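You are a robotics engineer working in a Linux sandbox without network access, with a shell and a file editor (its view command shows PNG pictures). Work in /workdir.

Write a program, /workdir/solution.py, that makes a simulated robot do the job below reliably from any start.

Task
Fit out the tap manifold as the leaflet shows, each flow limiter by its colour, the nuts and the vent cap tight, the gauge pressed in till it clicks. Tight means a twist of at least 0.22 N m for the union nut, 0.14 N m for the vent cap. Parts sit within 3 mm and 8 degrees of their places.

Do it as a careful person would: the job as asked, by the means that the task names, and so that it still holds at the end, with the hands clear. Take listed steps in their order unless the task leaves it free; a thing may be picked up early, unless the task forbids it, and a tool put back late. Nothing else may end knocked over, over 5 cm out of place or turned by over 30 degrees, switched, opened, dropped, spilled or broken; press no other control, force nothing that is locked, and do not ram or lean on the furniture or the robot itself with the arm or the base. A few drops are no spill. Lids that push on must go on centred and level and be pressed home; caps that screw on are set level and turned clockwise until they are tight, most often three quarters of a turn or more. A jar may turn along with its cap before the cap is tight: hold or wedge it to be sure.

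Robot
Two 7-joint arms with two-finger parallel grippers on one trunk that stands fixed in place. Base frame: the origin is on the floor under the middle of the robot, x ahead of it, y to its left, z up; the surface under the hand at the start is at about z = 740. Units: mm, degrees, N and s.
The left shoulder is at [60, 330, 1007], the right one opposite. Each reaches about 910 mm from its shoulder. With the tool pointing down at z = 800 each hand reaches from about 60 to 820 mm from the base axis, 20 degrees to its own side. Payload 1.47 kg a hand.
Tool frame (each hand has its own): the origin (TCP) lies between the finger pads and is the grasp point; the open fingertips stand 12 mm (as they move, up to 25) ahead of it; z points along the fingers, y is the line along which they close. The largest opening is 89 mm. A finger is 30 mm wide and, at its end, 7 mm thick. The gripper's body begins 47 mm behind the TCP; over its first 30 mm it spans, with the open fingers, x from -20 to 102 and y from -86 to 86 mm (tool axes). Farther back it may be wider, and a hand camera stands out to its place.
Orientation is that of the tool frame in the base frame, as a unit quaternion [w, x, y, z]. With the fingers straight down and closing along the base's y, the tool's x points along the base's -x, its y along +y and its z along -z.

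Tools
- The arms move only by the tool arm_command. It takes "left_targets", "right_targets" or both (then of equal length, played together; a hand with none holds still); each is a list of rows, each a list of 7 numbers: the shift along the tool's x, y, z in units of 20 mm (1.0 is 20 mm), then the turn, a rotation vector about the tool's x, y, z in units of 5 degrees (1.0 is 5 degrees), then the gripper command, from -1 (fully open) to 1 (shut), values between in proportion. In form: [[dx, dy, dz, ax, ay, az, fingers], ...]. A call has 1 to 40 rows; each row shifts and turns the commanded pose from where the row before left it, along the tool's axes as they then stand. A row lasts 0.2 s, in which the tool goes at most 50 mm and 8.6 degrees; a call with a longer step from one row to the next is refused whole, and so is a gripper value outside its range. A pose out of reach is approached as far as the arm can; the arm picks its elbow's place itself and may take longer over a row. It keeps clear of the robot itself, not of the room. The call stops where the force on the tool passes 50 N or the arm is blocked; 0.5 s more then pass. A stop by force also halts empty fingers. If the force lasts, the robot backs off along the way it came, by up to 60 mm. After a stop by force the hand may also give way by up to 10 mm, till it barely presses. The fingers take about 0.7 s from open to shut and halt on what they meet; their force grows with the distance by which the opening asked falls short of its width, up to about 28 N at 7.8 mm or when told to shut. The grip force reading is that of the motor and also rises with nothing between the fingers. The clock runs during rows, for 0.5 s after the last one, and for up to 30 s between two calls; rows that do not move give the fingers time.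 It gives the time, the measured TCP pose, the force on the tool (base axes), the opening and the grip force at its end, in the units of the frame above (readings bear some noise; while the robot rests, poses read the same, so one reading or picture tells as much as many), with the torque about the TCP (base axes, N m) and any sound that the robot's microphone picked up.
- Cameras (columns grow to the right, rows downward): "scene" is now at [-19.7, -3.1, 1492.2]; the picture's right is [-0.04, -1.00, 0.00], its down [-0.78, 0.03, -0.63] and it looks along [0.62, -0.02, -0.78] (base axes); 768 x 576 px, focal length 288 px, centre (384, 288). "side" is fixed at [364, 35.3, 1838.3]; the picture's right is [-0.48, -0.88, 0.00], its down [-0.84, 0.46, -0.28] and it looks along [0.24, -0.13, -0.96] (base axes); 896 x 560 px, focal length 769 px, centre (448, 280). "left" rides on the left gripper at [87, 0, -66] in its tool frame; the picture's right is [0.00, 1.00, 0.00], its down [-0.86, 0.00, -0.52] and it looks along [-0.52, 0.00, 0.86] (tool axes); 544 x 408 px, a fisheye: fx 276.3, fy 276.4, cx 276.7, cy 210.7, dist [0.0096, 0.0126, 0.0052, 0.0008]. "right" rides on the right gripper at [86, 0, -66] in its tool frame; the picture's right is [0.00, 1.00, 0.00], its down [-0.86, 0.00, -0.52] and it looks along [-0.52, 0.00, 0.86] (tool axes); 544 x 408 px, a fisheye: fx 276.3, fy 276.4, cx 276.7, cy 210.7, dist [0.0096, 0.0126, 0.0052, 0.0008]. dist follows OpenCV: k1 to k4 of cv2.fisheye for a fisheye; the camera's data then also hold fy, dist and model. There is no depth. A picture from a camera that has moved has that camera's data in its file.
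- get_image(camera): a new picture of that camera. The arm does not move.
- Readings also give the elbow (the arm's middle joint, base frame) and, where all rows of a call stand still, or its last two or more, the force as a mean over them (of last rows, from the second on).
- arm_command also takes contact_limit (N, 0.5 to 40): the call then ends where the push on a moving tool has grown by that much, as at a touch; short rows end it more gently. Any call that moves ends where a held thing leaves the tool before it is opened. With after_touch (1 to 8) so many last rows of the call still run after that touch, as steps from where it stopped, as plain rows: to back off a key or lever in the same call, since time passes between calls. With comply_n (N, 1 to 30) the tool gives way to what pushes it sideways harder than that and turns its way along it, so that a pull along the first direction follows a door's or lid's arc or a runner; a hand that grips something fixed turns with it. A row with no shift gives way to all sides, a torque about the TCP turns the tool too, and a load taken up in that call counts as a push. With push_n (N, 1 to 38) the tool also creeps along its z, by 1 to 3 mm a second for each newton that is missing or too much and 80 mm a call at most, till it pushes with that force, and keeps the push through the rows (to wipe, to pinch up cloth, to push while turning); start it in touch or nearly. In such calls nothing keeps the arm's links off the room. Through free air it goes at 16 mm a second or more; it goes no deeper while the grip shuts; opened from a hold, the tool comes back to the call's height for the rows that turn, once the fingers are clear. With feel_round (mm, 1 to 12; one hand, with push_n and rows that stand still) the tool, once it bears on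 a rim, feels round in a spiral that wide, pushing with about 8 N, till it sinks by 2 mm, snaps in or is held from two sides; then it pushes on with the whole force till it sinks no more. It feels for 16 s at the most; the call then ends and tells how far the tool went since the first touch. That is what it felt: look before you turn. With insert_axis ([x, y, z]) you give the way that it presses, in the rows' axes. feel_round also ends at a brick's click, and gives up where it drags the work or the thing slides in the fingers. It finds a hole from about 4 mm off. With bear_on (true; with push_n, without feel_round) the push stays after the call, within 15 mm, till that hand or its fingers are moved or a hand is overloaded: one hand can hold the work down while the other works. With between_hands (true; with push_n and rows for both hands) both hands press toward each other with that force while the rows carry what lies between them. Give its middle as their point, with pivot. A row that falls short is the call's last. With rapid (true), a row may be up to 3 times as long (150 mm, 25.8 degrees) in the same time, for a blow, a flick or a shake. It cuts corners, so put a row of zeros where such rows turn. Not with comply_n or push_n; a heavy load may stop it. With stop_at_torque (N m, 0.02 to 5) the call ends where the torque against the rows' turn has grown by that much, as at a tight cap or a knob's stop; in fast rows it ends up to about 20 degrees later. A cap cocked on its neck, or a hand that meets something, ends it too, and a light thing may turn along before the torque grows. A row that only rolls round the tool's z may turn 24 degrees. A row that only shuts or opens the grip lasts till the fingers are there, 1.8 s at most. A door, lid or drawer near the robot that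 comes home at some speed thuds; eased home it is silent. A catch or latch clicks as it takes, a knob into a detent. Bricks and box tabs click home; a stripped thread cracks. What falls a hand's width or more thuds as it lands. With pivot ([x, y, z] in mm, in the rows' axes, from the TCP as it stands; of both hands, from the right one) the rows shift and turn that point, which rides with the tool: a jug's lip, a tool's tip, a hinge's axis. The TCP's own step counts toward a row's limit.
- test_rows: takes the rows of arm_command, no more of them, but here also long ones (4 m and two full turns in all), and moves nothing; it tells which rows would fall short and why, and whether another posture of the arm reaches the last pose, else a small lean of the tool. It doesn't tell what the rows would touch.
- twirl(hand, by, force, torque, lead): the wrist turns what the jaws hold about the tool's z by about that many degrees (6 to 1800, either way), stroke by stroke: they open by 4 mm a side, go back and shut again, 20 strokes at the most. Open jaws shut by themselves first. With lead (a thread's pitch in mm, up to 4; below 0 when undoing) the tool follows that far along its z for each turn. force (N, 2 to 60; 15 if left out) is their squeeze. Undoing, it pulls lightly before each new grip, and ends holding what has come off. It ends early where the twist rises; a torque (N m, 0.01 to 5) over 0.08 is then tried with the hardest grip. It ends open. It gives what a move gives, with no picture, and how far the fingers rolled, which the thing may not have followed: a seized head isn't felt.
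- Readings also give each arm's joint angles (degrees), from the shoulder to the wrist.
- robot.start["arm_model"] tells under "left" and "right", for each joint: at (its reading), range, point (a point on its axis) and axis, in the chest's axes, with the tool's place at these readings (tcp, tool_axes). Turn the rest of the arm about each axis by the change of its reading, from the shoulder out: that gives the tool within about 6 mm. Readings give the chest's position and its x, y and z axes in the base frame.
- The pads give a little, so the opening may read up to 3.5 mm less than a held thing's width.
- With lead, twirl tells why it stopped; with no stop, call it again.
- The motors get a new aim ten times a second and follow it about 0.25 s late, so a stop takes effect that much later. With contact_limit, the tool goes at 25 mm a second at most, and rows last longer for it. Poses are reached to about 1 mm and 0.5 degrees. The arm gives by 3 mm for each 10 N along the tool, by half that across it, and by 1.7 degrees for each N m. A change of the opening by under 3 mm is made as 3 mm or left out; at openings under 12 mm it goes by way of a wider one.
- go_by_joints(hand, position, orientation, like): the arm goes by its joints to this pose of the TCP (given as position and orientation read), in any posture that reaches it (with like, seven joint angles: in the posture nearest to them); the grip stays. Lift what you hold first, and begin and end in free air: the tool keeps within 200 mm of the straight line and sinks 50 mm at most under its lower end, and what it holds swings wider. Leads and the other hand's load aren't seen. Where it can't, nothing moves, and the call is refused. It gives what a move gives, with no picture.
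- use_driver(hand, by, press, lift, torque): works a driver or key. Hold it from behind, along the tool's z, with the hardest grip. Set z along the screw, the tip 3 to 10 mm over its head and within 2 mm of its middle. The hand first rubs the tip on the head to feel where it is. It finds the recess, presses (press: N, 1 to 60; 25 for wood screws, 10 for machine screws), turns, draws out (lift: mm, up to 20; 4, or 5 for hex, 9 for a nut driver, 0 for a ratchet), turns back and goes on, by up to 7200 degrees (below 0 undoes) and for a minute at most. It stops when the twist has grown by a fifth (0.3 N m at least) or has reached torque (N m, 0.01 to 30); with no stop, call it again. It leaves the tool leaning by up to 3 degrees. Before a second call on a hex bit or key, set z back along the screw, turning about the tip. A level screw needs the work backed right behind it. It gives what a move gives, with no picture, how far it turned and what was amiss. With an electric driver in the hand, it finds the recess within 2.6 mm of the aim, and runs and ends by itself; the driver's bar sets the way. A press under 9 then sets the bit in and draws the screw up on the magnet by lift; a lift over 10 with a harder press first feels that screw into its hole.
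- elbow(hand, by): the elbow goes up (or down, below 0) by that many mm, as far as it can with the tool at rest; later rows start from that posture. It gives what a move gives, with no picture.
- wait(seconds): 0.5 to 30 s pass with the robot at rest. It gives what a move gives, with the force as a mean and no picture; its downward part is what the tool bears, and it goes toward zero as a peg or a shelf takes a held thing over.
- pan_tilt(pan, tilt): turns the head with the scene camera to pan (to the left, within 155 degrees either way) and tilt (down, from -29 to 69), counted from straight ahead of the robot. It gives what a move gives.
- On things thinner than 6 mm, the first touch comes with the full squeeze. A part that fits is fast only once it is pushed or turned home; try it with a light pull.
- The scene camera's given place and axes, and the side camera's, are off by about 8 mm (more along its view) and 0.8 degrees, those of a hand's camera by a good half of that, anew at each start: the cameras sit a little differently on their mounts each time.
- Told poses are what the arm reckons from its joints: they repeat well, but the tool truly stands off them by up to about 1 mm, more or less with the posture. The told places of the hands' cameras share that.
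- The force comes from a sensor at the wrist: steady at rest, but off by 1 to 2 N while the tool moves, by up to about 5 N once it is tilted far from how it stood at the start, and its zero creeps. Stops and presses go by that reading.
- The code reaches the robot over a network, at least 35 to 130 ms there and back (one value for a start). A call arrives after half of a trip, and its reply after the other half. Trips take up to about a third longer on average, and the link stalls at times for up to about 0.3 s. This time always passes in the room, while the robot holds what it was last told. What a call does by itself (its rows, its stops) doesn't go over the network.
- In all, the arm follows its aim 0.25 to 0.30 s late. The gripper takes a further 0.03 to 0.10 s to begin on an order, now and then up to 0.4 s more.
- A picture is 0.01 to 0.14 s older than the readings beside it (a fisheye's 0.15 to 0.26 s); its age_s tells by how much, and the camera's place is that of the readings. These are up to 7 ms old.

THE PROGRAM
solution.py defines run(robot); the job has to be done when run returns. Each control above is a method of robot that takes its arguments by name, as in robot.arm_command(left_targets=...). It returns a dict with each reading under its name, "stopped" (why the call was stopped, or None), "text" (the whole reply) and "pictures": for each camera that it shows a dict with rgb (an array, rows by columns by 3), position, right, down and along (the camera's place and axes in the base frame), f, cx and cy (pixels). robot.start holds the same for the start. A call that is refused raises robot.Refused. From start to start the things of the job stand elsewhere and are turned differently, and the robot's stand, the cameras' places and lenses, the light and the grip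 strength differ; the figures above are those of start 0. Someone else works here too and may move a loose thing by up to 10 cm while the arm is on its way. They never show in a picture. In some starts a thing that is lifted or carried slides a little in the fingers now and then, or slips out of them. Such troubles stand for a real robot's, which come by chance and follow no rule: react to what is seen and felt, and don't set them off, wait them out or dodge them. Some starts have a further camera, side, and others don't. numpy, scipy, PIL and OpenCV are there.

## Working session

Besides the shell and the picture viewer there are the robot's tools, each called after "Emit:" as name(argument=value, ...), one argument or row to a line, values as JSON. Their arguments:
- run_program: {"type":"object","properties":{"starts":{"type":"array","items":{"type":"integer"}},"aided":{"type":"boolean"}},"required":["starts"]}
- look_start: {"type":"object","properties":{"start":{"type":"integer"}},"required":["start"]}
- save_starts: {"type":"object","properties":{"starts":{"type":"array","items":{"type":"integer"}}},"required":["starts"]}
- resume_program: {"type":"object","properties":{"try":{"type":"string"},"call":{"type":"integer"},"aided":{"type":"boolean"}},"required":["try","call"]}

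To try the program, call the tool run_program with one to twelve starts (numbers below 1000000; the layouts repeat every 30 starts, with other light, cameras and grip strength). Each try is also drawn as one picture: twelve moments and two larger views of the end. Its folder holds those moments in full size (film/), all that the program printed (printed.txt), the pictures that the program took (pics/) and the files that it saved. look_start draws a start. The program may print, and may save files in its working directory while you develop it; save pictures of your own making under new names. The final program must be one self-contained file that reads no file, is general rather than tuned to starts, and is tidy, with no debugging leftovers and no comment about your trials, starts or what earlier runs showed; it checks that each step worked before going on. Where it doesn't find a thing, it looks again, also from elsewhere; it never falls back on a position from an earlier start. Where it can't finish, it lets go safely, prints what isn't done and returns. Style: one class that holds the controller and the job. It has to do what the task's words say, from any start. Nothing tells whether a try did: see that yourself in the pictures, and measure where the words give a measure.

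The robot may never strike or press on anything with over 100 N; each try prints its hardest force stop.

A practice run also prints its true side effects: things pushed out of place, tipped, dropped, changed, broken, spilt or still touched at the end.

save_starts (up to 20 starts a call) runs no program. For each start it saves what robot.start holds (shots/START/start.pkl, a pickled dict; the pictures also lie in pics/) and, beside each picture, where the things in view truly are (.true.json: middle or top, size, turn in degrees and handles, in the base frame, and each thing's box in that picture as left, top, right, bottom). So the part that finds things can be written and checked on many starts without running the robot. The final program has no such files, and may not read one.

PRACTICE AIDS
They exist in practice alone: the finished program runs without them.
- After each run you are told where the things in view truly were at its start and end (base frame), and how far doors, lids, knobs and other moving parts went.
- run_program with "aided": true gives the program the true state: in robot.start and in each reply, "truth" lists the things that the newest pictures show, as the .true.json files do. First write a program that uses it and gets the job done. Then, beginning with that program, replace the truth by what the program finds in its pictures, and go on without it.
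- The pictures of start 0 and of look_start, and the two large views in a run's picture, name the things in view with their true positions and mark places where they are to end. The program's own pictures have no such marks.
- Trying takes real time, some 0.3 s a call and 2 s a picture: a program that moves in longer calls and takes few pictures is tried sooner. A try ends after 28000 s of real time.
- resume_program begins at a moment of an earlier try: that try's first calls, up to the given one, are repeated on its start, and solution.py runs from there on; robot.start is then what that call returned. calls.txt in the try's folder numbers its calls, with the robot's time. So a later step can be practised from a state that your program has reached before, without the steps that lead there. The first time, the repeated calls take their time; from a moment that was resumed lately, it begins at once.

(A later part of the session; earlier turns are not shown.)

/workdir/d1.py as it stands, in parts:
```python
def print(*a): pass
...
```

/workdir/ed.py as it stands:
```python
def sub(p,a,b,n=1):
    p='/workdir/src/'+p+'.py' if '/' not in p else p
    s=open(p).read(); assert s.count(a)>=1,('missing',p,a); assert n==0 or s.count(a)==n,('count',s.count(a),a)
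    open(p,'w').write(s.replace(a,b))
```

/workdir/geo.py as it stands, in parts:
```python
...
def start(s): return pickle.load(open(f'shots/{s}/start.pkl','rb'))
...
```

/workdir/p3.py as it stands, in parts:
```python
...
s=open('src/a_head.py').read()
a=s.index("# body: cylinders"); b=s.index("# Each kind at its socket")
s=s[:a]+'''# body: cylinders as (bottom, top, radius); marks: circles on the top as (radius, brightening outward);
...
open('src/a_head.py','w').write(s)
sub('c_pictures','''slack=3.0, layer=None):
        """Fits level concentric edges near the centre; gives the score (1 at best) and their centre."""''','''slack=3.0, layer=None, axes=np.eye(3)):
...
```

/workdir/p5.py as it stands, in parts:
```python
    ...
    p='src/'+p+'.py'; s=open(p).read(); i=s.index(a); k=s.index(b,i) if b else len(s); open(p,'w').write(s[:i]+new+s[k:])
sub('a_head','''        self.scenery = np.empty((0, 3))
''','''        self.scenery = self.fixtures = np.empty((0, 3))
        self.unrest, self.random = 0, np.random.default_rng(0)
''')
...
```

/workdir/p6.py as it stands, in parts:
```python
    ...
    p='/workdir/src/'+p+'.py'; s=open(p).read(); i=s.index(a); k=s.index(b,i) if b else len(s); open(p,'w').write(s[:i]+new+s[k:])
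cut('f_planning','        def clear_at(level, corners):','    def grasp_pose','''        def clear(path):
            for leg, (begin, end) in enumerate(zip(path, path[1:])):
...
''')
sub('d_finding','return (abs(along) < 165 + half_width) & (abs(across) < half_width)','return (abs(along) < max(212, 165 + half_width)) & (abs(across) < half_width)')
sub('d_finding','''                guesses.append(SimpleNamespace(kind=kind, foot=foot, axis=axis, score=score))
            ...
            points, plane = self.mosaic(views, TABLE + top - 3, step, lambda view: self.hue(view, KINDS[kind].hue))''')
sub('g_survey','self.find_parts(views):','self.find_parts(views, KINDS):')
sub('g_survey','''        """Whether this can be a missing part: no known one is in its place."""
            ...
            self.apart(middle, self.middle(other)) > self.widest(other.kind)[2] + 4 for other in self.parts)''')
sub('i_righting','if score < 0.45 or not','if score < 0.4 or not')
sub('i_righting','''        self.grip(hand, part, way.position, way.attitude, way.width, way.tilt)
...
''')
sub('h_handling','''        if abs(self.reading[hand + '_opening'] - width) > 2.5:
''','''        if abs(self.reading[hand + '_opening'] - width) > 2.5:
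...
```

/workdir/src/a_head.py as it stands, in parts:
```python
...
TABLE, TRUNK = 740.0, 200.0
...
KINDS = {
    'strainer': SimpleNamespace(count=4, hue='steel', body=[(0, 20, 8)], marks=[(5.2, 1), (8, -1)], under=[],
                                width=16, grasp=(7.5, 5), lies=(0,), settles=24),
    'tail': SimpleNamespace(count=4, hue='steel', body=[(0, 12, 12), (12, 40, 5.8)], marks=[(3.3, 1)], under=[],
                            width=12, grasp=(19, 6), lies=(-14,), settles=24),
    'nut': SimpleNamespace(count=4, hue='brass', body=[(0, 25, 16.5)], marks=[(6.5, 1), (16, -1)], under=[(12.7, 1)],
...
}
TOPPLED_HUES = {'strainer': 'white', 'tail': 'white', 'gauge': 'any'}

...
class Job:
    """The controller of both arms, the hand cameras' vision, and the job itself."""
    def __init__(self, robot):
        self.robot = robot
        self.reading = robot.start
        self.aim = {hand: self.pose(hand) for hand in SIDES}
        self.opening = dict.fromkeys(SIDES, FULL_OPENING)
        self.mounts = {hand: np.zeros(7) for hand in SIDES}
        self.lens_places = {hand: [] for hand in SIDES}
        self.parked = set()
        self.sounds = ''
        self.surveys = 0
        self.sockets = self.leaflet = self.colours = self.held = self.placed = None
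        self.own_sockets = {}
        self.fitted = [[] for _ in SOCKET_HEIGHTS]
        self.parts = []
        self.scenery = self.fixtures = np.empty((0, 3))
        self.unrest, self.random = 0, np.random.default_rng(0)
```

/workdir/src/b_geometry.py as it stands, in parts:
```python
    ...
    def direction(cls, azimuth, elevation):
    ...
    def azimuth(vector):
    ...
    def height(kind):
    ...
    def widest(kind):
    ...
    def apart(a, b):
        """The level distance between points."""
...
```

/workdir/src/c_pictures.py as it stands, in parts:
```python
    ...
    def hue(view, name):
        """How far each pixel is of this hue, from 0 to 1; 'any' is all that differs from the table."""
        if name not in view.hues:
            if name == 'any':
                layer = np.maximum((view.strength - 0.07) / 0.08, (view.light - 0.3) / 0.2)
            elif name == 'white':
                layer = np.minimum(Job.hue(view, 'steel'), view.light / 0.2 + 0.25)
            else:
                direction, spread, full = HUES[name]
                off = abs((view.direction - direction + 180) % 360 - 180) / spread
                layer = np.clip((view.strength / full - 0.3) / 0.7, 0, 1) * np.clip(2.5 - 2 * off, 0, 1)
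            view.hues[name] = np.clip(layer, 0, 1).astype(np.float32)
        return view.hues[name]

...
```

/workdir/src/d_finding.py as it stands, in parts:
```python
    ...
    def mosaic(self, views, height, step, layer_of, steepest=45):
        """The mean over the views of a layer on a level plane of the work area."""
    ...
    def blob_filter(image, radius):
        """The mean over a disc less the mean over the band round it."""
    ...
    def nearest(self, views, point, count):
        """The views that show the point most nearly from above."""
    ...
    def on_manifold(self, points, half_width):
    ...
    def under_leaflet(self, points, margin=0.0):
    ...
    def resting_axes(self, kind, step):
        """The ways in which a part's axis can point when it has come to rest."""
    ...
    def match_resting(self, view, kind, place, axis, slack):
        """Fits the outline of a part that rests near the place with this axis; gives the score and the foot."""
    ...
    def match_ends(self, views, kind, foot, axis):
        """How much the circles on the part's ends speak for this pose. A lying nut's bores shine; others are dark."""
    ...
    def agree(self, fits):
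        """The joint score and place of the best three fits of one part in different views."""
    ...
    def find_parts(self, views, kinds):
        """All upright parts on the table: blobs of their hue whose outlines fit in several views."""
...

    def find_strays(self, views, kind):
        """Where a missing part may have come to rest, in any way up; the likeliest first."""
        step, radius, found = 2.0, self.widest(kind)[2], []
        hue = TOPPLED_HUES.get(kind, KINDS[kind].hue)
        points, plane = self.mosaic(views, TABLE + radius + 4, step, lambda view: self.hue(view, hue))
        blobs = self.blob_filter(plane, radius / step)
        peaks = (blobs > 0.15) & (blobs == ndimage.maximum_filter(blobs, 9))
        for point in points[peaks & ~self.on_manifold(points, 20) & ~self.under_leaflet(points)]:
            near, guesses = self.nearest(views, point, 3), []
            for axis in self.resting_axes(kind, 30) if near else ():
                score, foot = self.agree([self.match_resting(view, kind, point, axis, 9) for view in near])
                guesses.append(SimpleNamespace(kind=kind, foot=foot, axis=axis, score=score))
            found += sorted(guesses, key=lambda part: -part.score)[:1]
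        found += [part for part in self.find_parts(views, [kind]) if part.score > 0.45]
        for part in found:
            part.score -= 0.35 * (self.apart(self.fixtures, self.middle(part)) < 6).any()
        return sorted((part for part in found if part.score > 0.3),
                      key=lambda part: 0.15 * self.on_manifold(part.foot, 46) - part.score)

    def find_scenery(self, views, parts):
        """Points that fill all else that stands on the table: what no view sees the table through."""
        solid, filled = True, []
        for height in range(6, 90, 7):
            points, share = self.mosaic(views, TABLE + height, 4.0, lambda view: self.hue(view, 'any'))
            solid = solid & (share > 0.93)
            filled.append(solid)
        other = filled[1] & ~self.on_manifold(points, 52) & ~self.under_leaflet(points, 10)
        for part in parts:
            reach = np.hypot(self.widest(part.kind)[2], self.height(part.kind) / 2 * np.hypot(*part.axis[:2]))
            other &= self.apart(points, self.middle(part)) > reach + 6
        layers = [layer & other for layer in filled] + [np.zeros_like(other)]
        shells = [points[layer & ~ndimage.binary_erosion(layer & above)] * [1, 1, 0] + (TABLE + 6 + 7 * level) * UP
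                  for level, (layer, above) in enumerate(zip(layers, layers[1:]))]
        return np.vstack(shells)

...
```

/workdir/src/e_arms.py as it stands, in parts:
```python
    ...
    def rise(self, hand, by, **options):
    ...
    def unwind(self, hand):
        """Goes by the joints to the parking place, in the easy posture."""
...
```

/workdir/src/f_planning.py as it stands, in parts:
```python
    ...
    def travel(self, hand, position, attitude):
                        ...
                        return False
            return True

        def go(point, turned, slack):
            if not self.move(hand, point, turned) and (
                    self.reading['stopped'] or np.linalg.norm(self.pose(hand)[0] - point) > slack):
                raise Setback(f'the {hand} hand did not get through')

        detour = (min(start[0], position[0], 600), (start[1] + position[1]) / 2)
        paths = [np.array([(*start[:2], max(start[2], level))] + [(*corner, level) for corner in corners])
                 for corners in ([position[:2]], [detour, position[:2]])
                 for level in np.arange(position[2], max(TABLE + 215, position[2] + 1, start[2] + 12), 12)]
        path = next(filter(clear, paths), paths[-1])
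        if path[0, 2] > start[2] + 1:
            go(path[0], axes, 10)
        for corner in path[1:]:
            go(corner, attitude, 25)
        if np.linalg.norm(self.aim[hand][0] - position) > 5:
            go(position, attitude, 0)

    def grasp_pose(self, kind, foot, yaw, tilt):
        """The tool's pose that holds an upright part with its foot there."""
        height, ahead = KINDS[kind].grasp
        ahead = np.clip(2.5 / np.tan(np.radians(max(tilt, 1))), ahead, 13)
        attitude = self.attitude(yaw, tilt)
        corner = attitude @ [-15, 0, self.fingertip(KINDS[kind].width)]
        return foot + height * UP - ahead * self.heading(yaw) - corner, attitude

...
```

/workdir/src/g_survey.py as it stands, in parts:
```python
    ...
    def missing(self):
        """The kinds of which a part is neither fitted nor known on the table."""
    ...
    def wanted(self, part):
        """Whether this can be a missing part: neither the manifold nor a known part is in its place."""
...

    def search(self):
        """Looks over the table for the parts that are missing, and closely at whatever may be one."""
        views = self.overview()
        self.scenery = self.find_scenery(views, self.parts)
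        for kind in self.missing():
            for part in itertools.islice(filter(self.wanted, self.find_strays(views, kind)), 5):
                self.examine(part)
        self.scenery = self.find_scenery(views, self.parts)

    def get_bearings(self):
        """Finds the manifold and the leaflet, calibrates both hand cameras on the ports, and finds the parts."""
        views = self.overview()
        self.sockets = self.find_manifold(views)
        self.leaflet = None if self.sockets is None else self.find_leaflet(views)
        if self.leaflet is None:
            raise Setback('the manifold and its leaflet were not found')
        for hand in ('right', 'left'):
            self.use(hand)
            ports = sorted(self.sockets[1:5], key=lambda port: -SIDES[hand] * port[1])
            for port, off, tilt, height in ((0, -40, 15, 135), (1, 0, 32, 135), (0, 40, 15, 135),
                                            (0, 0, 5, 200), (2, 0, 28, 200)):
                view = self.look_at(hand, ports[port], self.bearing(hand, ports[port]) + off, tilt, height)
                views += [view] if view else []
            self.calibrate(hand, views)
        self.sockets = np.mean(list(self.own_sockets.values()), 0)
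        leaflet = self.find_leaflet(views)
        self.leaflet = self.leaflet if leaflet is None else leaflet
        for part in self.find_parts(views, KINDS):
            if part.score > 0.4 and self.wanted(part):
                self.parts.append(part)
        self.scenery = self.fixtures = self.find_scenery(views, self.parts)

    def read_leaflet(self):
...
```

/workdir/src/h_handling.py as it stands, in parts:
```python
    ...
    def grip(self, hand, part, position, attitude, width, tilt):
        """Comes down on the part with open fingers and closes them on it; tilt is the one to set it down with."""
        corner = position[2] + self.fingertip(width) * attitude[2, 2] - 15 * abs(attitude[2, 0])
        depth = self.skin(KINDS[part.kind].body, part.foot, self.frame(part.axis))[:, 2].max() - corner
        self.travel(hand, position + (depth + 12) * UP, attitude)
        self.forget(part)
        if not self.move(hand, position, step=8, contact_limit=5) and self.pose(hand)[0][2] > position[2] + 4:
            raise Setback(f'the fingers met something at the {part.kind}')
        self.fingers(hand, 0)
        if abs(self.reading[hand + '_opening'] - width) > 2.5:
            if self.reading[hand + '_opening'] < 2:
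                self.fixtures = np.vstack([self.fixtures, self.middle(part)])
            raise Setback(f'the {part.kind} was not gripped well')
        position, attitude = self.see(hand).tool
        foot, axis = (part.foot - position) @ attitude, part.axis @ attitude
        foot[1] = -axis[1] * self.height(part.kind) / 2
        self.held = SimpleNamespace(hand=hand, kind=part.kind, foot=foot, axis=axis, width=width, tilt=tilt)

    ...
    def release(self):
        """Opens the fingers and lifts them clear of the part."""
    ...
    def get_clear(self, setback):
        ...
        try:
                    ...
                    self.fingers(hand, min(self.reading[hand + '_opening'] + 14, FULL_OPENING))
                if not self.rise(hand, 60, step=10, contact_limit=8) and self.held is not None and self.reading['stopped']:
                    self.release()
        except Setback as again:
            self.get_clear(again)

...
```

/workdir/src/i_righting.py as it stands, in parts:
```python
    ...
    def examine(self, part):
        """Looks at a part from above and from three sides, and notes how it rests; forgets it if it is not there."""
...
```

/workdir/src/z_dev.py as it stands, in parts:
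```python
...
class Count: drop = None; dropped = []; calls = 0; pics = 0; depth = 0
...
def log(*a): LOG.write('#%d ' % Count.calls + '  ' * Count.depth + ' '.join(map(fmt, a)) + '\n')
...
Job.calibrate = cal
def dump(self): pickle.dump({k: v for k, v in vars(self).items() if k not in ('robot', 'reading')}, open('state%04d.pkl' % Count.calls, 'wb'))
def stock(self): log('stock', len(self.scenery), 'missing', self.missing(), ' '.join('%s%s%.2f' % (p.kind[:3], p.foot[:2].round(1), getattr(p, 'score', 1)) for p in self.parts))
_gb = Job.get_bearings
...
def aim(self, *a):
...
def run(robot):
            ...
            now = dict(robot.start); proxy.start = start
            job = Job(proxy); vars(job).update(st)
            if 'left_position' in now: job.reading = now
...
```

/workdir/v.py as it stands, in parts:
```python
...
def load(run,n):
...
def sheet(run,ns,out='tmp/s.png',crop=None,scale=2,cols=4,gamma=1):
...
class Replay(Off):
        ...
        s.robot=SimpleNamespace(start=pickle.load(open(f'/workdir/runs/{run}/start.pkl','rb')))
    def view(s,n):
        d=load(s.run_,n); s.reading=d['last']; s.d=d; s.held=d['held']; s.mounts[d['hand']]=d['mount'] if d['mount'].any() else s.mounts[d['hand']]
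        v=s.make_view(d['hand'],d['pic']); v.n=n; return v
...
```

View /workdir/tmp/s.png

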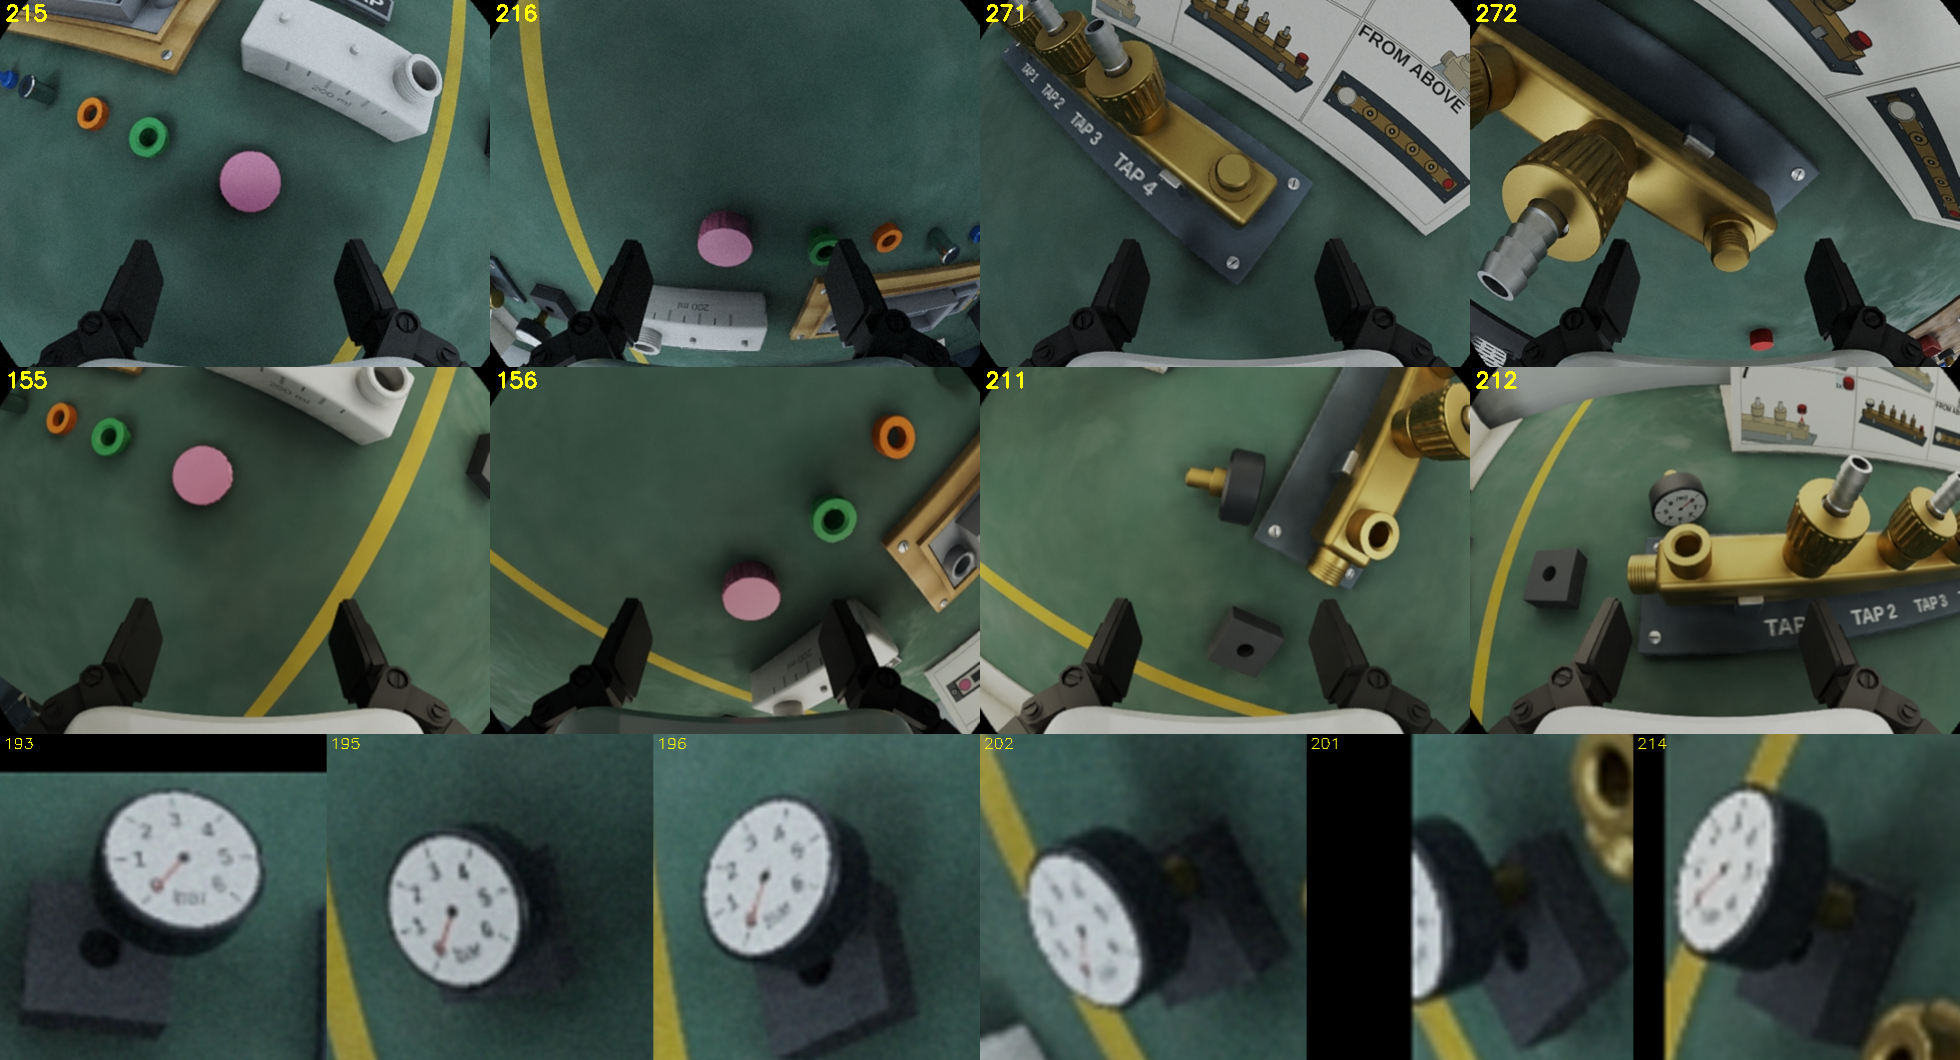

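```bash
cd /workdir; python -c "
from v import *
import cv2
sheet('025_start23',[194,195,196,197],out='tmp/a.png',scale=0.9,cols=4)
sheet('025_start21',[246,271,272,273],out='tmp/b.png',scale=0.9,cols=4)
sheet('025_start19',[252,253,278,279],out='tmp/c.png',scale=0.9,cols=4)
cv2.imwrite('tmp/s.png',np.vstack([cv2.imread('tmp/%s.png'%x) for x in 'abc']))"; grep -h "find_leaflet" runs/025_start{23,21}/log.txt | cut -c1-100; grep "EXAM\|SETBACK install" runs/025_start2[45]/log.txt | tail -9 | cut -c1-150; grep -h "stock" runs/025_start21/log.txt | head -1
```

```text
#78 find_leaflet L24 -> [766.  19.  -3.]
#114 find_leaflet L34 -> [766.   22.   -1.5]
#78 find_leaflet L24 -> [886. -47.   0.]
#114 find_leaflet L34 -> [886. -47.   0.]
runs/025_start25/log.txt:#202   SETBACK install the strainer is not as it was
runs/025_start25/log.txt:#299   EXAMINED strainer v74-77 True [461.  149.4 750. ] az 0 el 90 (mesh s [0.  0.4 0. ] tilt 0)
runs/025_start25/log.txt:#435   SETBACK install the tail slipped in the fingers
runs/025_start25/log.txt:#538   EXAMINED tail v124-127 True [ 587.8 -122.3  760. ] az 0 el 90 (hose t [ 0.8 -0.3  0. ] tilt 0)
runs/025_start25/log.txt:#973   SETBACK install the gauge slipped in the fingers
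runs/025_start25/log.txt:#1078   EXAMINED gauge v186-189 True [600.7 131.5 761. ] az -180 el -90
runs/025_start25/log.txt:#1109     EXAMINED gauge v191-194 True [501.1   4.9 762. ] az -40 el 0
runs/025_start25/log.txt:#1137     EXAMINED gauge v196-199 True [469.7  -0.4 755.7] az -40 el 33
runs/025_start25/log.txt:#1172     EXAMINED gauge v201-204 True [501.7   1.3 761. ] az 0 el 90
#114 stock 7432 missing () gre[ 531.8 -142.5]0.89 blu[ 626.3 -216.1]0.88 ora[ 685.6 -400.1]0.86 str[797.7  95.3]0.84 gre[ 600.7 -394. ]0.84 nut[ 521.6 -400.7]0.84 nut[ 606.  -294.5]0.81 nut[598.2 -45.8]0.80 gau[853.1 228.7]0.80 nut[ 590.5 -154.6]0.80 tai[604.5  58.8]0.79 str[484.6 -10.6]0.77 tai[484.5  45.9]0.76 cap[ 771.7 -308.3]0.75 tai[643.  218.5]0.74 str[543.7 298.9]0.69 str[589.4 344. ]0.68 tai[ 537.1 -188.5]0.67
```

View /workdir/tmp/s.png

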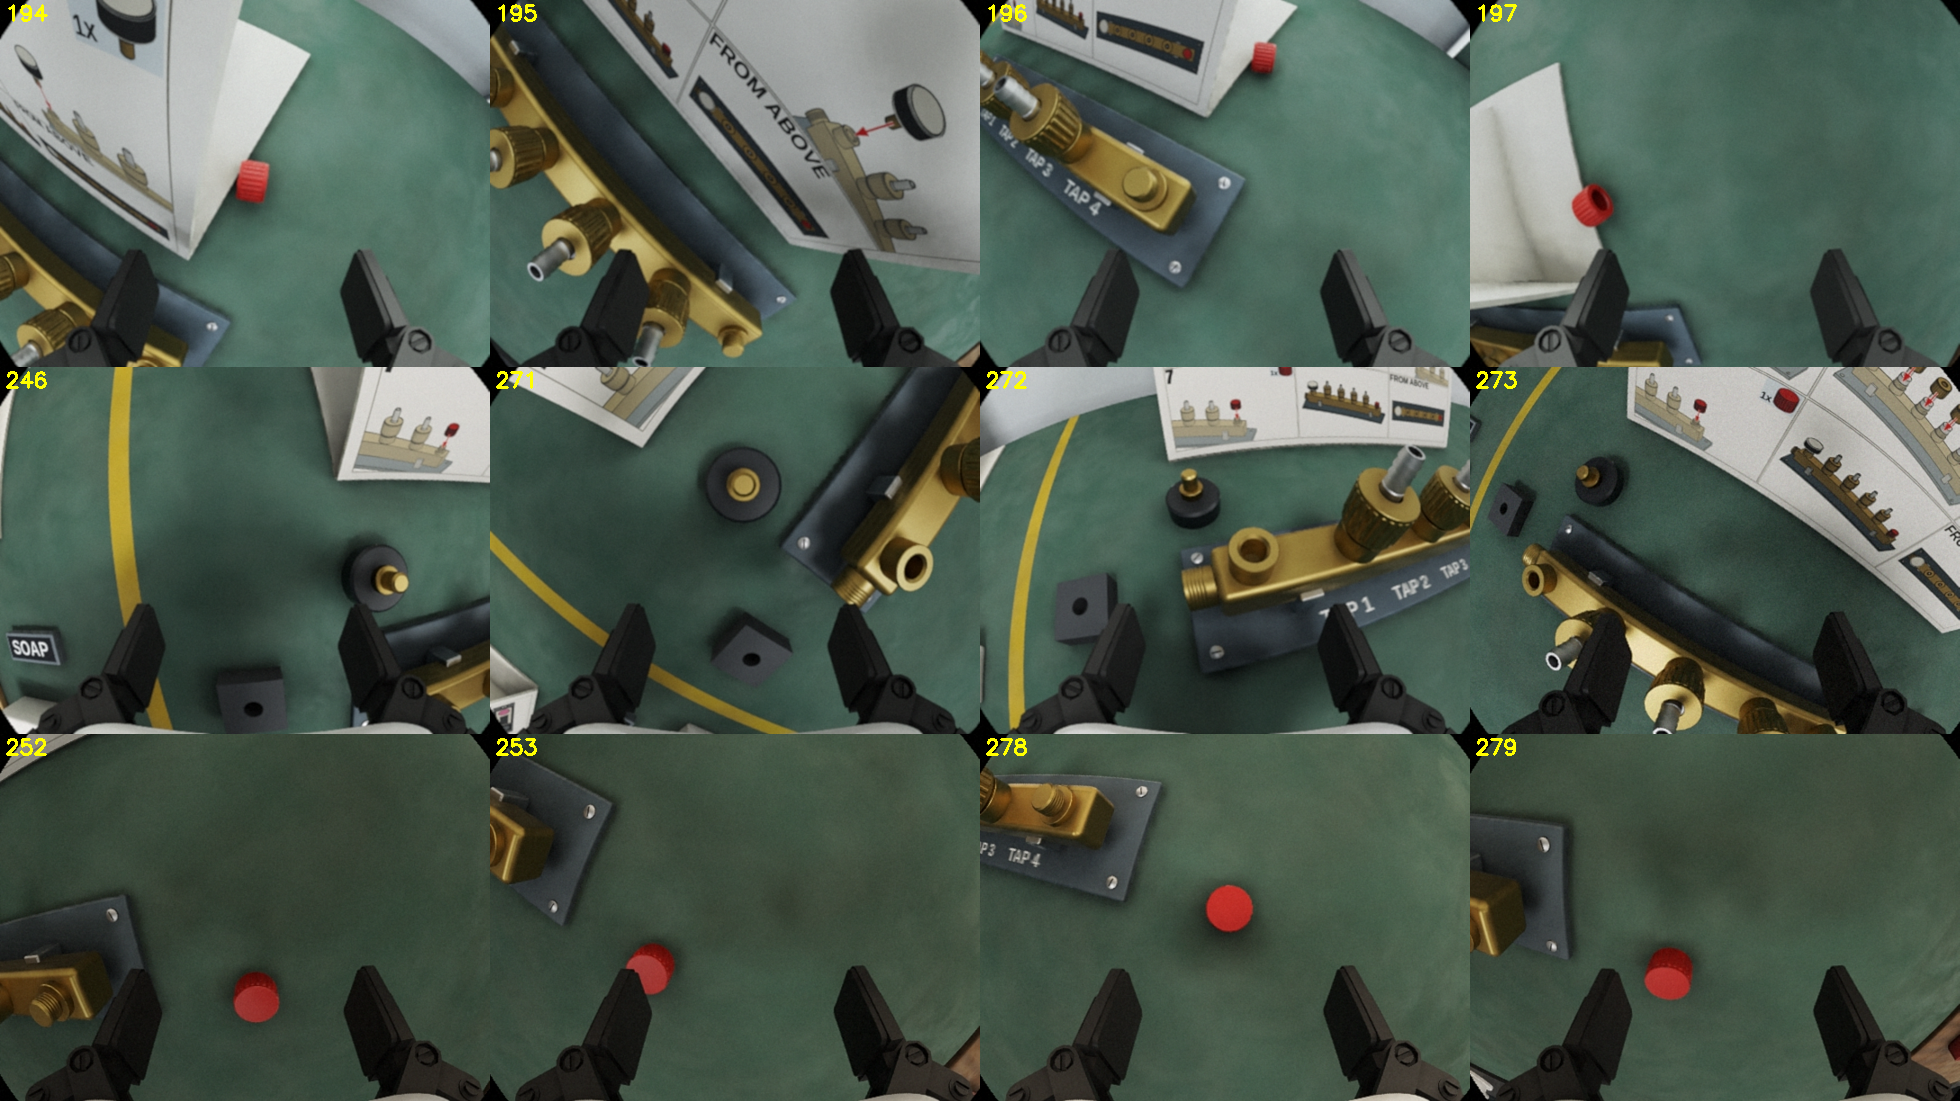

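```bash
cd /workdir; cat >> ed.py <<'E'
def cut(p,a,b,new):
    p='/workdir/src/'+p+'.py'; s=open(p).read(); i=s.index(a); k=s.index(b,i) if b else len(s); open(p,'w').write(s[:i]+new+s[k:])
E
cat > p7.py <<'E'
from ed import *
cut('f_planning','        detour = (min(start[0]','    def grasp_pose','''        detour = (min(start[0], position[0], 600), (start[1] + position[1]) / 2)
        paths = [np.array([(*start[:2], max(start[2], level)), *[(*corner, level) for corner in corners],
                           (*position[:2], max(position[2], level))])
                 for corners in ([], [detour]) for level in np.arange(min(start[2], position[2], TABLE + 200), TABLE + 215, 12)]
        path = next(filter(clear, paths), paths[-1])
        if path[0, 2] > start[2] + 1:
            go(path[0], axes, 15)
        for corner in path[1:]:
            go(corner, attitude, 25)
        if path[-1, 2] > position[2] + 1 or np.linalg.norm(self.aim[hand][0] - position) > 8:
            go(position, attitude, 0)

''')
cut('h_handling','''                if not self.rise(hand, 60, step=10''','        except Setback as again','''                if self.held is None and self.aim[hand][0][2] > TABLE + 190:
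                    self.unwind(hand)
                elif not self.rise(hand, 60, step=10, contact_limit=8) and self.held is not None and self.reading['stopped']:
                    self.release()
''')
cut('d_finding','    def find_strays','    def find_scenery','''    def novelty(self, views, part):
        """How much better the part fits these views than the first survey, unless a part stood there then."""
        middle = self.middle(part)
        earlier = self.first_views if all(self.apart(place, middle) > 30 for place in self.first_places) else []
        now, then = ([self.match_resting(view, part.kind, middle, part.axis, 5) for view in self.nearest(some, middle, 3)]
                     for some in (views, earlier))
        return part.score * (1 - self.agree(then)[0] / max(self.agree(now)[0], 0.1)) if then and now else part.score

    def find_strays(self, views, kind):
        """Where a missing part may have come to rest, in any way up; the likeliest first."""
        step, radius, found = 2.0, self.widest(kind)[2], self.find_parts(views, [kind])
        hue = TOPPLED_HUES.get(kind, KINDS[kind].hue)
        points, plane = self.mosaic(views, TABLE + radius + 4, step, lambda view: self.hue(view, hue))
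        blobs = self.blob_filter(plane, radius / step)
        peaks = (blobs > 0.15) & (blobs == ndimage.maximum_filter(blobs, 9))
        for point in points[peaks & ~self.on_manifold(points, 20) & ~self.under_leaflet(points)]:
            near, guesses = self.nearest(views, point, 3), []
            for axis in self.resting_axes(kind, 30) if near else ():
                score, foot = self.agree([self.match_resting(view, kind, point, axis, 9) for view in near])
                guesses.append(SimpleNamespace(kind=kind, foot=foot, axis=axis, score=score))
            found += sorted(guesses, key=lambda part: -part.score)[:1]
        found = [part for part in found if part.score > 0.28
                 and all(self.apart(place, self.middle(part)) > 8 for place in self.phantoms)]
        for part in found:
            part.score = min(part.score, self.novelty(views, part))
        return sorted((part for part in found if part.score > 0.15), key=lambda part: -part.score)

''')
sub('a_head',"        self.scenery = self.fixtures = np.empty((0, 3))\n","        self.scenery = np.empty((0, 3))\n        self.first_views, self.first_places, self.phantoms = [], [], []\n")
sub('h_handling','self.fixtures = np.vstack([self.fixtures, self.middle(part)])','self.phantoms.append(self.middle(part))')
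sub('i_righting','self.fixtures = np.vstack([self.fixtures, self.middle(part)])','self.phantoms.append(self.middle(part))')
sub('g_survey','''        self.scenery = self.fixtures = self.find_scenery(views, self.parts)
''','''        self.note_scenery(views)
''')
sub('g_survey','''                self.examine(part)
        self.scenery = self.find_scenery(views, self.parts)
''','''                self.examine(part)
        self.note_scenery(views)
''')
sub('g_survey','''    def search(self):''','''    def note_scenery(self, views):
        """Notes what else stands on the table; the first views with all parts known are kept to compare with."""
        self.scenery = self.find_scenery(views, self.parts)
        if not self.first_views and not self.missing():
            self.first_views, self.first_places = views, [self.middle(part) for part in self.parts]

    def search(self):''')
sub('z_dev',"def dump(self): pickle.dump({k: v for k, v in vars(self).items() if k not in ('robot', 'reading')}","def dump(self): pickle.dump({k: v if k != 'first_views' else [x.n for x in v] for k, v in vars(self).items() if k not in ('robot', 'reading')}")
sub('z_dev',"""    pickle.dump({k: v for k, v in vars(self).items() if k not in ('robot', 'reading')}, open('state%04d.pkl' % Count.calls, 'wb'))
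    return _inst""","""    dump(self)
    return _inst""")
sub('z_dev',"job = Job(proxy); vars(job).update(st)","job = Job(proxy); vars(job).update(st); job.first_views = []")
sub('/workdir/v.py',"    def view(s,n):","""        s.phantoms=getattr(s,'phantoms',[]); s.placed=getattr(s,'placed',None)
    def first(s):
        s0=pickle.load(open(sorted(glob.glob(f'/workdir/runs/{s.run_}/state*.pkl'))[0],'rb'))
        s.first_places=[s.middle(p) for p in s0['parts']]; s.first_views=[s.view(n) for n in range(34)]
    def view(s,n):""")
sub('/workdir/v.py',"d['mount'] if d['mount'].any() else s.mounts[d['hand']]","d['mount'] if d['mount'].any() else s.mounts[d['hand']]")
E
python p7.py; ./mk.sh; cat > t15.py <<'E'
from v import *
import re
np.set_printoptions(suppress=True,precision=2,linewidth=200)
for r in sorted(glob.glob('runs/'+sys.argv[1]+'*')):
    r=r[5:]; L=open(f'runs/{r}/log.txt').read(); st=sorted(glob.glob(f'runs/{r}/state*.pkl')); seen=0; fv=None
    pics=[int(l.split()[0]) for l in open(f'runs/{r}/calls.txt') if 'get_image' in l]
    for m in re.finditer(r'^#(\d+) search\n(?:.*\n)*?#(\d+) +find_strays L24 (\w+)',L,re.M):
        call=int(m[1]); ns=[i for i,c in enumerate(pics) if c<=int(m[2])][-24:]
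        if m[3]=='gauge':
            seen+=1
            if seen>2: continue
        j=Replay(r,[i for i,s in enumerate(st) if int(s[-8:-4])==call][0])
        if fv is None: j.first(); fv=j.first_views,j.first_places
        j.first_views,j.first_places=fv; j.phantoms=[]
        vs=[j.view(n) for n in ns]; t=time.time(); c=[p for p in j.find_strays(vs,m[3]) if j.wanted(p)]
        print(r[4:],call,m[3],'%.0fs'%(time.time()-t),' | '.join('%.2f %s el%d'%(p.score,j.middle(p)[:2].round(),np.degrees(np.arcsin(p.axis[2]))) for p in c[:6]),flush=True)
E
python t15.py 025
```

```text
1602 solution.py
start18 335 tail 3s 0.73 [721. 330.] el90 | 0.62 [721. 330.] el90 | 0.38 [684. 379.] el90 | 0.33 [708. 377.] el90 | 0.31 [683. 402.] el90
start18 877 gauge 5s 0.38 [769. 290.] el33 | 0.20 [568. 574.] el0 | 0.17 [566. 577.] el90
start18 981 gauge 5s 0.62 [766. 293.] el0
start18 1315 cap 1s 0.76 [ 773. -224.] el90 | 0.75 [ 774. -223.] el90
start19 237 orange 2s 0.86 [585.  26.] el90 | 0.85 [585.  26.] el90
start19 446 tail 2s 0.78 [807.  69.] el90 | 0.64 [807.  68.] el90 | 0.45 [684. 378.] el90 | 0.39 [709. 378.] el90 | 0.30 [709. 403.] el90 | 0.29 [684. 401.] el90
start19 732 nut 2s 0.79 [ 607. -233.] el0 | 0.72 [ 607. -232.] el90
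start19 840 nut 2s 0.82 [ 673. -256.] el90 | 0.82 [ 673. -256.] el90
start19 1260 cap 1s 0.76 [ 749. -173.] el90 | 0.73 [ 749. -173.] el90
start19 1345 cap 1s 0.78 [ 655. -165.] el90 | 0.77 [ 654. -166.] el90
start20 290 orange 2s 0.89 [497. -66.] el90 | 0.59 [497. -65.] el90
start20 447 tail 3s 0.75 [599. 100.] el90 | 0.43 [599.  99.] el90 | 0.42 [683. 330.] el90 | 0.38 [682. 352.] el90 | 0.36 [710. 329.] el90 | 0.30 [710. 351.] el90
start20 816 nut 1s 0.80 [ 531. -124.] el90 | 0.80 [ 531. -124.] el90
start20 1082 gauge 5s 0.20 [560. 549.] el-90 | 0.15 [564. 526.] el90
start20 1190 gauge 4s 0.19 [845. 566.] el90
start21 193 strainer 4s 0.72 [694. 197.] el90 | 0.41 [694. 196.] el90 | 0.39 [762. 226.] el90 | 0.39 [731. 226.] el90 | 0.35 [731. 256.] el90 | 0.34 [762. 256.] el90
start21 302 strainer 4s 0.70 [694. 196.] el90 | 0.43 [695. 197.] el90 | 0.41 [761. 226.] el90 | 0.40 [731. 226.] el90 | 0.39 [730. 256.] el90 | 0.38 [762. 256.] el90
start21 388 strainer 4s 0.74 [695. 197.] el90 | 0.40 [731. 226.] el90 | 0.40 [695. 197.] el90 | 0.39 [762. 226.] el90 | 0.36 [731. 256.] el90 | 0.32 [ 246. -185.] el0
start21 576 green 1s 0.77 [ 613. -263.] el0 | 0.64 [ 613. -264.] el90
start21 775 tail 4s 0.72 [675.  95.] el90 | 0.50 [675.  96.] el90 | 0.35 [733. 252.] el90 | 0.33 [733. 230.] el90 | 0.29 [760. 230.] el90
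start21 1405 gauge 7s 0.86 [825. 148.] el-90 | 0.24 [366. 311.] el0 | 0.22 [ 254. -252.] el0 | 0.21 [238. 256.] el-90
start21 1626 gauge 7s 0.83 [634. 107.] el90 | 0.82 [634. 107.] el90 | 0.32 [253. 236.] el90 | 0.25 [ 253. -235.] el90 | 0.16 [605. 509.] el33
start21 1778 cap 1s 0.75 [ 769. -315.] el90 | 0.74 [ 770. -315.] el90
start22 198 strainer 4s 0.74 [609. 110.] el90 | 0.67 [610. 110.] el90 | 0.41 [711. 205.] el90 | 0.40 [711. 176.] el90 | 0.39 [681. 204.] el90 | 0.32 [682. 175.] el90
start22 355 strainer 4s 0.78 [383. -16.] el90 | 0.46 [382. -16.] el90 | 0.40 [711. 204.] el90 | 0.37 [681. 204.] el90 | 0.37 [711. 176.] el90 | 0.36 [682. 175.] el90
start22 609 tail 4s 0.53 [460.  42.] el90 | 0.47 [467.  48.] el-14 | 0.39 [709. 178.] el90 | 0.35 [684. 201.] el90 | 0.35 [686. 178.] el90 | 0.33 [709. 201.] el90
start22 795 tail 3s 0.78 [ 498. -228.] el90 | 0.58 [ 499. -228.] el90 | 0.42 [684. 201.] el90 | 0.39 [684. 179.] el90 | 0.33 [707. 202.] el90 | 0.30 [708. 179.] el90
start22 1323 cap 1s 0.80 [ 690. -471.] el90 | 0.79 [ 690. -469.] el90
start23 321 tail 4s 0.65 [581.  25.] el90 | 0.41 [581.  24.] el90 | 0.38 [682. 231.] el90 | 0.37 [682. 253.] el90 | 0.37 [573.   6.] el90 | 0.16 [559. 463.] el-14
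start23 541 tail 3s 0.71 [621. -31.] el90 | 0.66 [622. -30.] el90 | 0.36 [683. 254.] el90 | 0.33 [682. 231.] el90
start23 1047 cap 1s 0.44 [ 837. -204.] el90 | 0.40 [ 836. -207.] el0
start24 273 orange 2s 0.89 [ 431. -306.] el90 | 0.58 [ 431. -306.] el90 | 0.33 [637. 368.] el0
start24 433 tail 3s 0.81 [761. -13.] el90 | 0.56 [761. -11.] el90 | 0.34 [682. 302.] el90 | 0.20 [708. 279.] el90 | 0.18 [566. 509.] el-14 | 0.18 [565. 504.] el-14
start24 995 cap 1s 0.73 [ 740. -322.] el90 | 0.72 [ 740. -322.] el90
start25 204 strainer 3s 0.83 [461. 149.] el90 | 0.40 [461. 149.] el90 | 0.37 [681. 303.] el90 | 0.22 [885. 583.] el0 | 0.17 [721. 203.] el90
start25 438 tail 3s 0.76 [ 588. -122.] el90 | 0.58 [ 588. -122.] el90 | 0.32 [684. 301.] el90 | 0.28 [683. 280.] el90 | 0.17 [561. 510.] el-14
start25 976 gauge 5s 0.88 [600. 131.] el-90
```

```bash
cd /workdir; python - <<'E'
from v import *
for r,n,pts in (('025_start18',155,{'pink':(225,120),'bottle':(380,30),'table':(150,200),'shadow':(225,175),'yellow':(400,190)}),('025_start18',211,{'body':(300,135),'back':(275,130),'stem':(240,122),'plate':(345,130),'block':(280,310),'table':(150,200)}),('025_start21',271,{'body':(265,135),'stem':(282,130),'plate':(400,130),'block':(285,320),'shadow':(260,190)}),('025_start20',215,{'pink':(278,202),'bottle':(380,70),'shadow':(280,250)})):
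    j=Replay(r); v=j.view(n)
    print(r,n,{k:(round(float(v.strength[y-2:y+3,x-2:x+3].mean()),2),int(np.median(v.direction[y-2:y+3,x-2:x+3])),round(float(v.light[y-2:y+3,x-2:x+3].mean()),2)) for k,(x,y) in pts.items()})
E
```

```text
025_start18 155 {'pink': (0.76, 26, 0.73), 'bottle': (0.32, 30, 1.01), 'table': (0.02, 157, 0.11), 'shadow': (0.01, -105, -0.33), 'yellow': (0.21, -52, 0.2)}
025_start18 211 {'body': (0.3, 43, -0.35), 'back': (0.31, 27, -0.07), 'stem': (0.62, -48, 0.35), 'plate': (0.26, 52, -0.25), 'block': (0.29, 35, -0.4), 'table': (0.03, -108, 0.01)}
025_start21 271 {'body': (0.65, -42, -0.09), 'stem': (0.64, -47, 0.58), 'plate': (0.25, 45, -0.21), 'block': (0.31, 33, -1.18), 'shadow': (0.02, 109, -0.33)}
025_start20 215 {'pink': (0.8, 23, 0.61), 'bottle': (0.33, 14, 0.99), 'shadow': (0.04, 56, -0.46)}
```

```bash
cd /workdir; cat > p8.py <<'E'
from ed import *
sub('c_pictures','''            elif name == 'white':
''','''            elif name == 'grey and brass':
                layer = np.maximum(np.minimum(Job.hue(view, 'steel'), (0.65 - view.strength) / 0.15), Job.hue(view, 'brass'))
            elif name == 'white':
''')
sub('a_head',"'gauge': 'any'}","'gauge': 'grey and brass'}")
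sub('d_finding','''        return part.score * (1 - self.agree(then)[0] / max(self.agree(now)[0], 0.1)) if then and now else part.score
''','''        return (self.agree(now)[0] if now else 0) - (max(self.agree(then)[0], 0) if then else 0)
''')
sub('d_finding','''            part.score = min(part.score, self.novelty(views, part))
        return sorted((part for part in found if part.score > 0.15)''','''            part.score = self.novelty(views, part)
        return sorted((part for part in found if part.score > 0.18)''')
sub('d_finding','if part.score > 0.28\n','if part.score > 0.25\n')
E
python p8.py; python t15.py 025 | cut -c1-150; cat > t17.py <<'E'
from v import *
import re
np.set_printoptions(suppress=True,precision=2,linewidth=200)
for r in sorted(glob.glob('runs/'+sys.argv[1]+'*')):
    r=r[5:]; L=open(f'runs/{r}/log.txt').read(); j=Replay(r); c=0
    for m in re.finditer(r'EXAMINED (%s) v(\d+)-(\d+) True \[(.*?)\] (az.*)'%sys.argv[2],L):
        c+=1
        if c>5: break
        k=m[1]; vs=[j.view(n) for n in range(int(m[2]),int(m[3])+1)]; mid=np.array(m[4].split(),float); rows=[]
        for a in j.resting_axes(k,10):
            s,foot=j.match_resting(vs[0],k,mid,a,15)
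            place=foot+a*j.height(k)/2
            ob=np.sum([j.match_resting(v,k,place,a,3)[0] for v in vs[1:]])/3
            rows.append((s,ob,j.match_ends(vs,k,foot,a),a,place))
        tot=lambda x:x[0]+0.5*x[1]+0.7*x[2]
        rows.sort(key=lambda x:-tot(x)); b=rows[0]
        alt=next(x for x in rows if x[3]@b[3]<0.9)
        f=lambda x:'%.2f(%.2f %.2f %.2f) az%4d el%3d'%(tot(x),*x[:3],j.azimuth(x[3]),np.degrees(np.arcsin(x[3][2])))
        print(r[4:],m[2],k,mid[:2],f(b),'| alt',f(alt),'| was',m[5][:16])
E
python t17.py 025 gauge
```

```text
start18 335 tail 3s 0.63 [721. 330.] el90 | 0.60 [721. 330.] el90
start18 877 gauge 4s 0.62 [768. 290.] el0
start18 981 gauge 4s 0.57 [765. 292.] el0
start18 1315 cap 1s 0.75 [ 773. -224.] el90 | 0.74 [ 774. -223.] el90
start19 237 orange 2s 0.84 [585.  26.] el90 | 0.84 [585.  26.] el90
start19 446 tail 3s 0.63 [807.  68.] el90 | 0.62 [807.  69.] el90
start19 732 nut 2s 0.81 [ 607. -233.] el0 | 0.72 [ 607. -232.] el90
start19 840 nut 2s 0.81 [ 673. -256.] el90 | 0.81 [ 673. -256.] el90
start19 1260 cap 1s 0.74 [ 749. -173.] el90 | 0.72 [ 749. -173.] el90
start19 1345 cap 1s 0.78 [ 654. -166.] el90 | 0.78 [ 655. -165.] el90
start20 290 orange 2s 0.61 [497. -65.] el90 | 0.60 [497. -66.] el90
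start20 447 tail 3s 0.45 [599. 100.] el90 | 0.44 [599.  99.] el90
start20 816 nut 2s 0.80 [ 531. -124.] el90 | 0.80 [ 531. -124.] el90
start20 1082 gauge 3s 
start20 1190 gauge 3s 0.23 [709. 313.] el90
start21 193 strainer 5s 0.40 [694. 196.] el90 | 0.35 [694. 197.] el90 | 0.34 [ 246. -184.] el0 | 0.34 [ 247. -187.] el0 | 0.28 [244. 341.] el0 | 0.23 
start21 302 strainer 4s 0.43 [695. 197.] el90 | 0.43 [694. 196.] el90
start21 388 strainer 5s 0.42 [695. 197.] el90 | 0.39 [695. 197.] el90 | 0.32 [ 246. -185.] el0 | 0.28 [244. 340.] el0
start21 576 green 1s 0.75 [ 613. -263.] el0 | 0.66 [ 613. -264.] el90
start21 775 tail 5s 0.52 [675.  95.] el90 | 0.51 [675.  96.] el90
start21 1405 gauge 6s 0.74 [825. 149.] el-90 | 0.32 [249. 254.] el33 | 0.22 [365. 311.] el0
start21 1626 gauge 6s 0.74 [634. 107.] el90 | 0.74 [635. 108.] el90
start21 1778 cap 1s 0.74 [ 769. -315.] el90 | 0.72 [ 770. -315.] el90
start22 198 strainer 4s 0.68 [610. 110.] el90 | 0.66 [609. 110.] el90
start22 355 strainer 4s 0.45 [383. -16.] el90 | 0.44 [382. -16.] el90
start22 609 tail 4s 0.56 [467.  48.] el-14 | 0.41 [460.  42.] el90
start22 795 tail 4s 0.56 [ 498. -228.] el90 | 0.56 [ 499. -228.] el90 | 0.20 [849. 585.] el-14
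start22 1323 cap 1s 0.83 [ 690. -469.] el90 | 0.80 [ 690. -471.] el90
start23 321 tail 4s 0.42 [581.  24.] el90 | 0.41 [581.  25.] el90 | 0.26 [573.   6.] el90
start23 541 tail 3s 0.66 [621. -31.] el90 | 0.65 [622. -30.] el90
start23 1047 cap 1s 0.44 [ 837. -204.] el90 | 0.39 [ 836. -207.] el0
start24 273 orange 2s 0.89 [ 431. -306.] el90 | 0.89 [ 431. -306.] el90 | 0.34 [637. 368.] el0
start24 433 tail 4s 0.56 [761. -11.] el90 | 0.56 [761. -13.] el90 | 0.19 [566. 509.] el-14 | 0.18 [565. 504.] el-14
start24 995 cap 1s 0.71 [ 740. -322.] el90 | 0.70 [ 740. -322.] el90
start25 204 strainer 4s 0.39 [461. 149.] el90 | 0.39 [461. 149.] el90 | 0.23 [885. 583.] el0
start25 438 tail 3s 0.60 [ 588. -122.] el90 | 0.60 [ 588. -122.] el90 | 0.19 [852. 588.] el-14
start25 976 gauge 4s 0.80 [600. 131.] el-90
start18 155 gauge [564.4 589.3] 0.16(0.04 0.03 0.15) az 110 el 33 | alt 0.16(0.10 0.12 0.00) az-180 el-90 | was az 100 el 33
start18 183 gauge [565.4 588.3] 0.17(0.09 0.15 0.00) az-180 el-90 | alt 0.17(0.08 0.06 0.07) az -40 el 33 | was az 90 el 33
start18 211 gauge [766.5 291.5] 1.34(0.70 0.71 0.41) az-170 el  0 | alt 0.82(0.56 0.51 0.00) az -50 el  0 | was az -170 el 0
start18 216 gauge [499.4  29.1] 1.49(0.64 0.77 0.66) az -30 el 33 | alt 1.15(0.72 0.57 0.21) az -30 el  0 | was az -30 el 33
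start18 221 gauge [470.  -1.] 3.09(0.89 0.73 2.62) az   0 el 90 | alt 0.65(0.40 0.49 0.00) az-100 el  0 | was az 0 el 90
start20 215 gauge [559.7 551.2] 0.12(0.08 0.08 0.00) az-180 el-90 | alt 0.07(0.05 0.04 0.00) az  80 el  0 | was az -180 el -90
start20 243 gauge [563.1 549.1] 0.13(0.07 0.12 0.00) az-180 el-90 | alt 0.07(0.05 0.03 0.00) az -40 el  0 | was az -180 el -90
start20 271 gauge [ 660.  -124.6] 0.37(0.27 0.19 0.00) az   0 el  0 | alt 0.36(0.24 0.25 0.00) az  90 el  0 | was az -180 el -90
start20 299 gauge [561.8 552. ] 0.15(0.09 0.12 0.00) az-180 el-90 | alt 0.07(0.04 0.04 0.00) az 100 el  0 | was az -180 el -90
start20 327 gauge [560.2 551.3] 0.12(0.08 0.08 0.00) az-180 el-90 | alt 0.06(0.04 0.04 0.00) az  80 el  0 | was az -180 el -90
start21 271 gauge [824.  148.2] 1.12(0.87 0.49 0.00) az-180 el-90 | alt 0.84(0.70 0.40 -0.09) az 160 el 33 | was az -180 el -90
start21 275 gauge [531.7 -26.1] 1.55(0.74 0.75 0.62) az -40 el  0 | alt 0.86(0.63 0.59 -0.10) az -40 el 33 | was az -40 el 0
start21 280 gauge [501.2  28.5] 1.53(0.72 0.68 0.67) az  39 el 33 | alt 0.96(0.67 0.52 0.03) az  40 el  0 | was az 39 el 33
start21 285 gauge [471.6  -1.3] 3.08(0.89 0.70 2.62) az   0 el 90 | alt 0.62(0.38 0.48 0.00) az -69 el  0 | was az 0 el 90
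start21 315 gauge [634.5 105.8] 3.09(0.92 0.70 2.61) az   0 el 90 | alt 0.63(0.39 0.48 0.00) az -69 el  0 | was az 0 el 90
start25 186 gauge [600.7 131.5] 1.23(0.89 0.68 0.00) az-180 el-90 | alt 1.05(0.47 0.57 0.43) az 180 el  0 | was az -180 el -90
start25 191 gauge [501.1   4.9] 1.58(0.82 0.77 0.54) az -40 el  0 | alt 0.88(0.65 0.60 -0.11) az -30 el 33 | was az -40 el 0
start25 196 gauge [469.7  -0.4] 1.62(0.78 0.79 0.64) az -40 el 33 | alt 1.19(0.73 0.60 0.23) az -40 el  0 | was az -40 el 33
start25 201 gauge [501.7   1.3] 3.08(0.95 0.69 2.55) az   0 el 90 | alt 0.64(0.40 0.47 0.00) az -69 el  0 | was az 0 el 90
```

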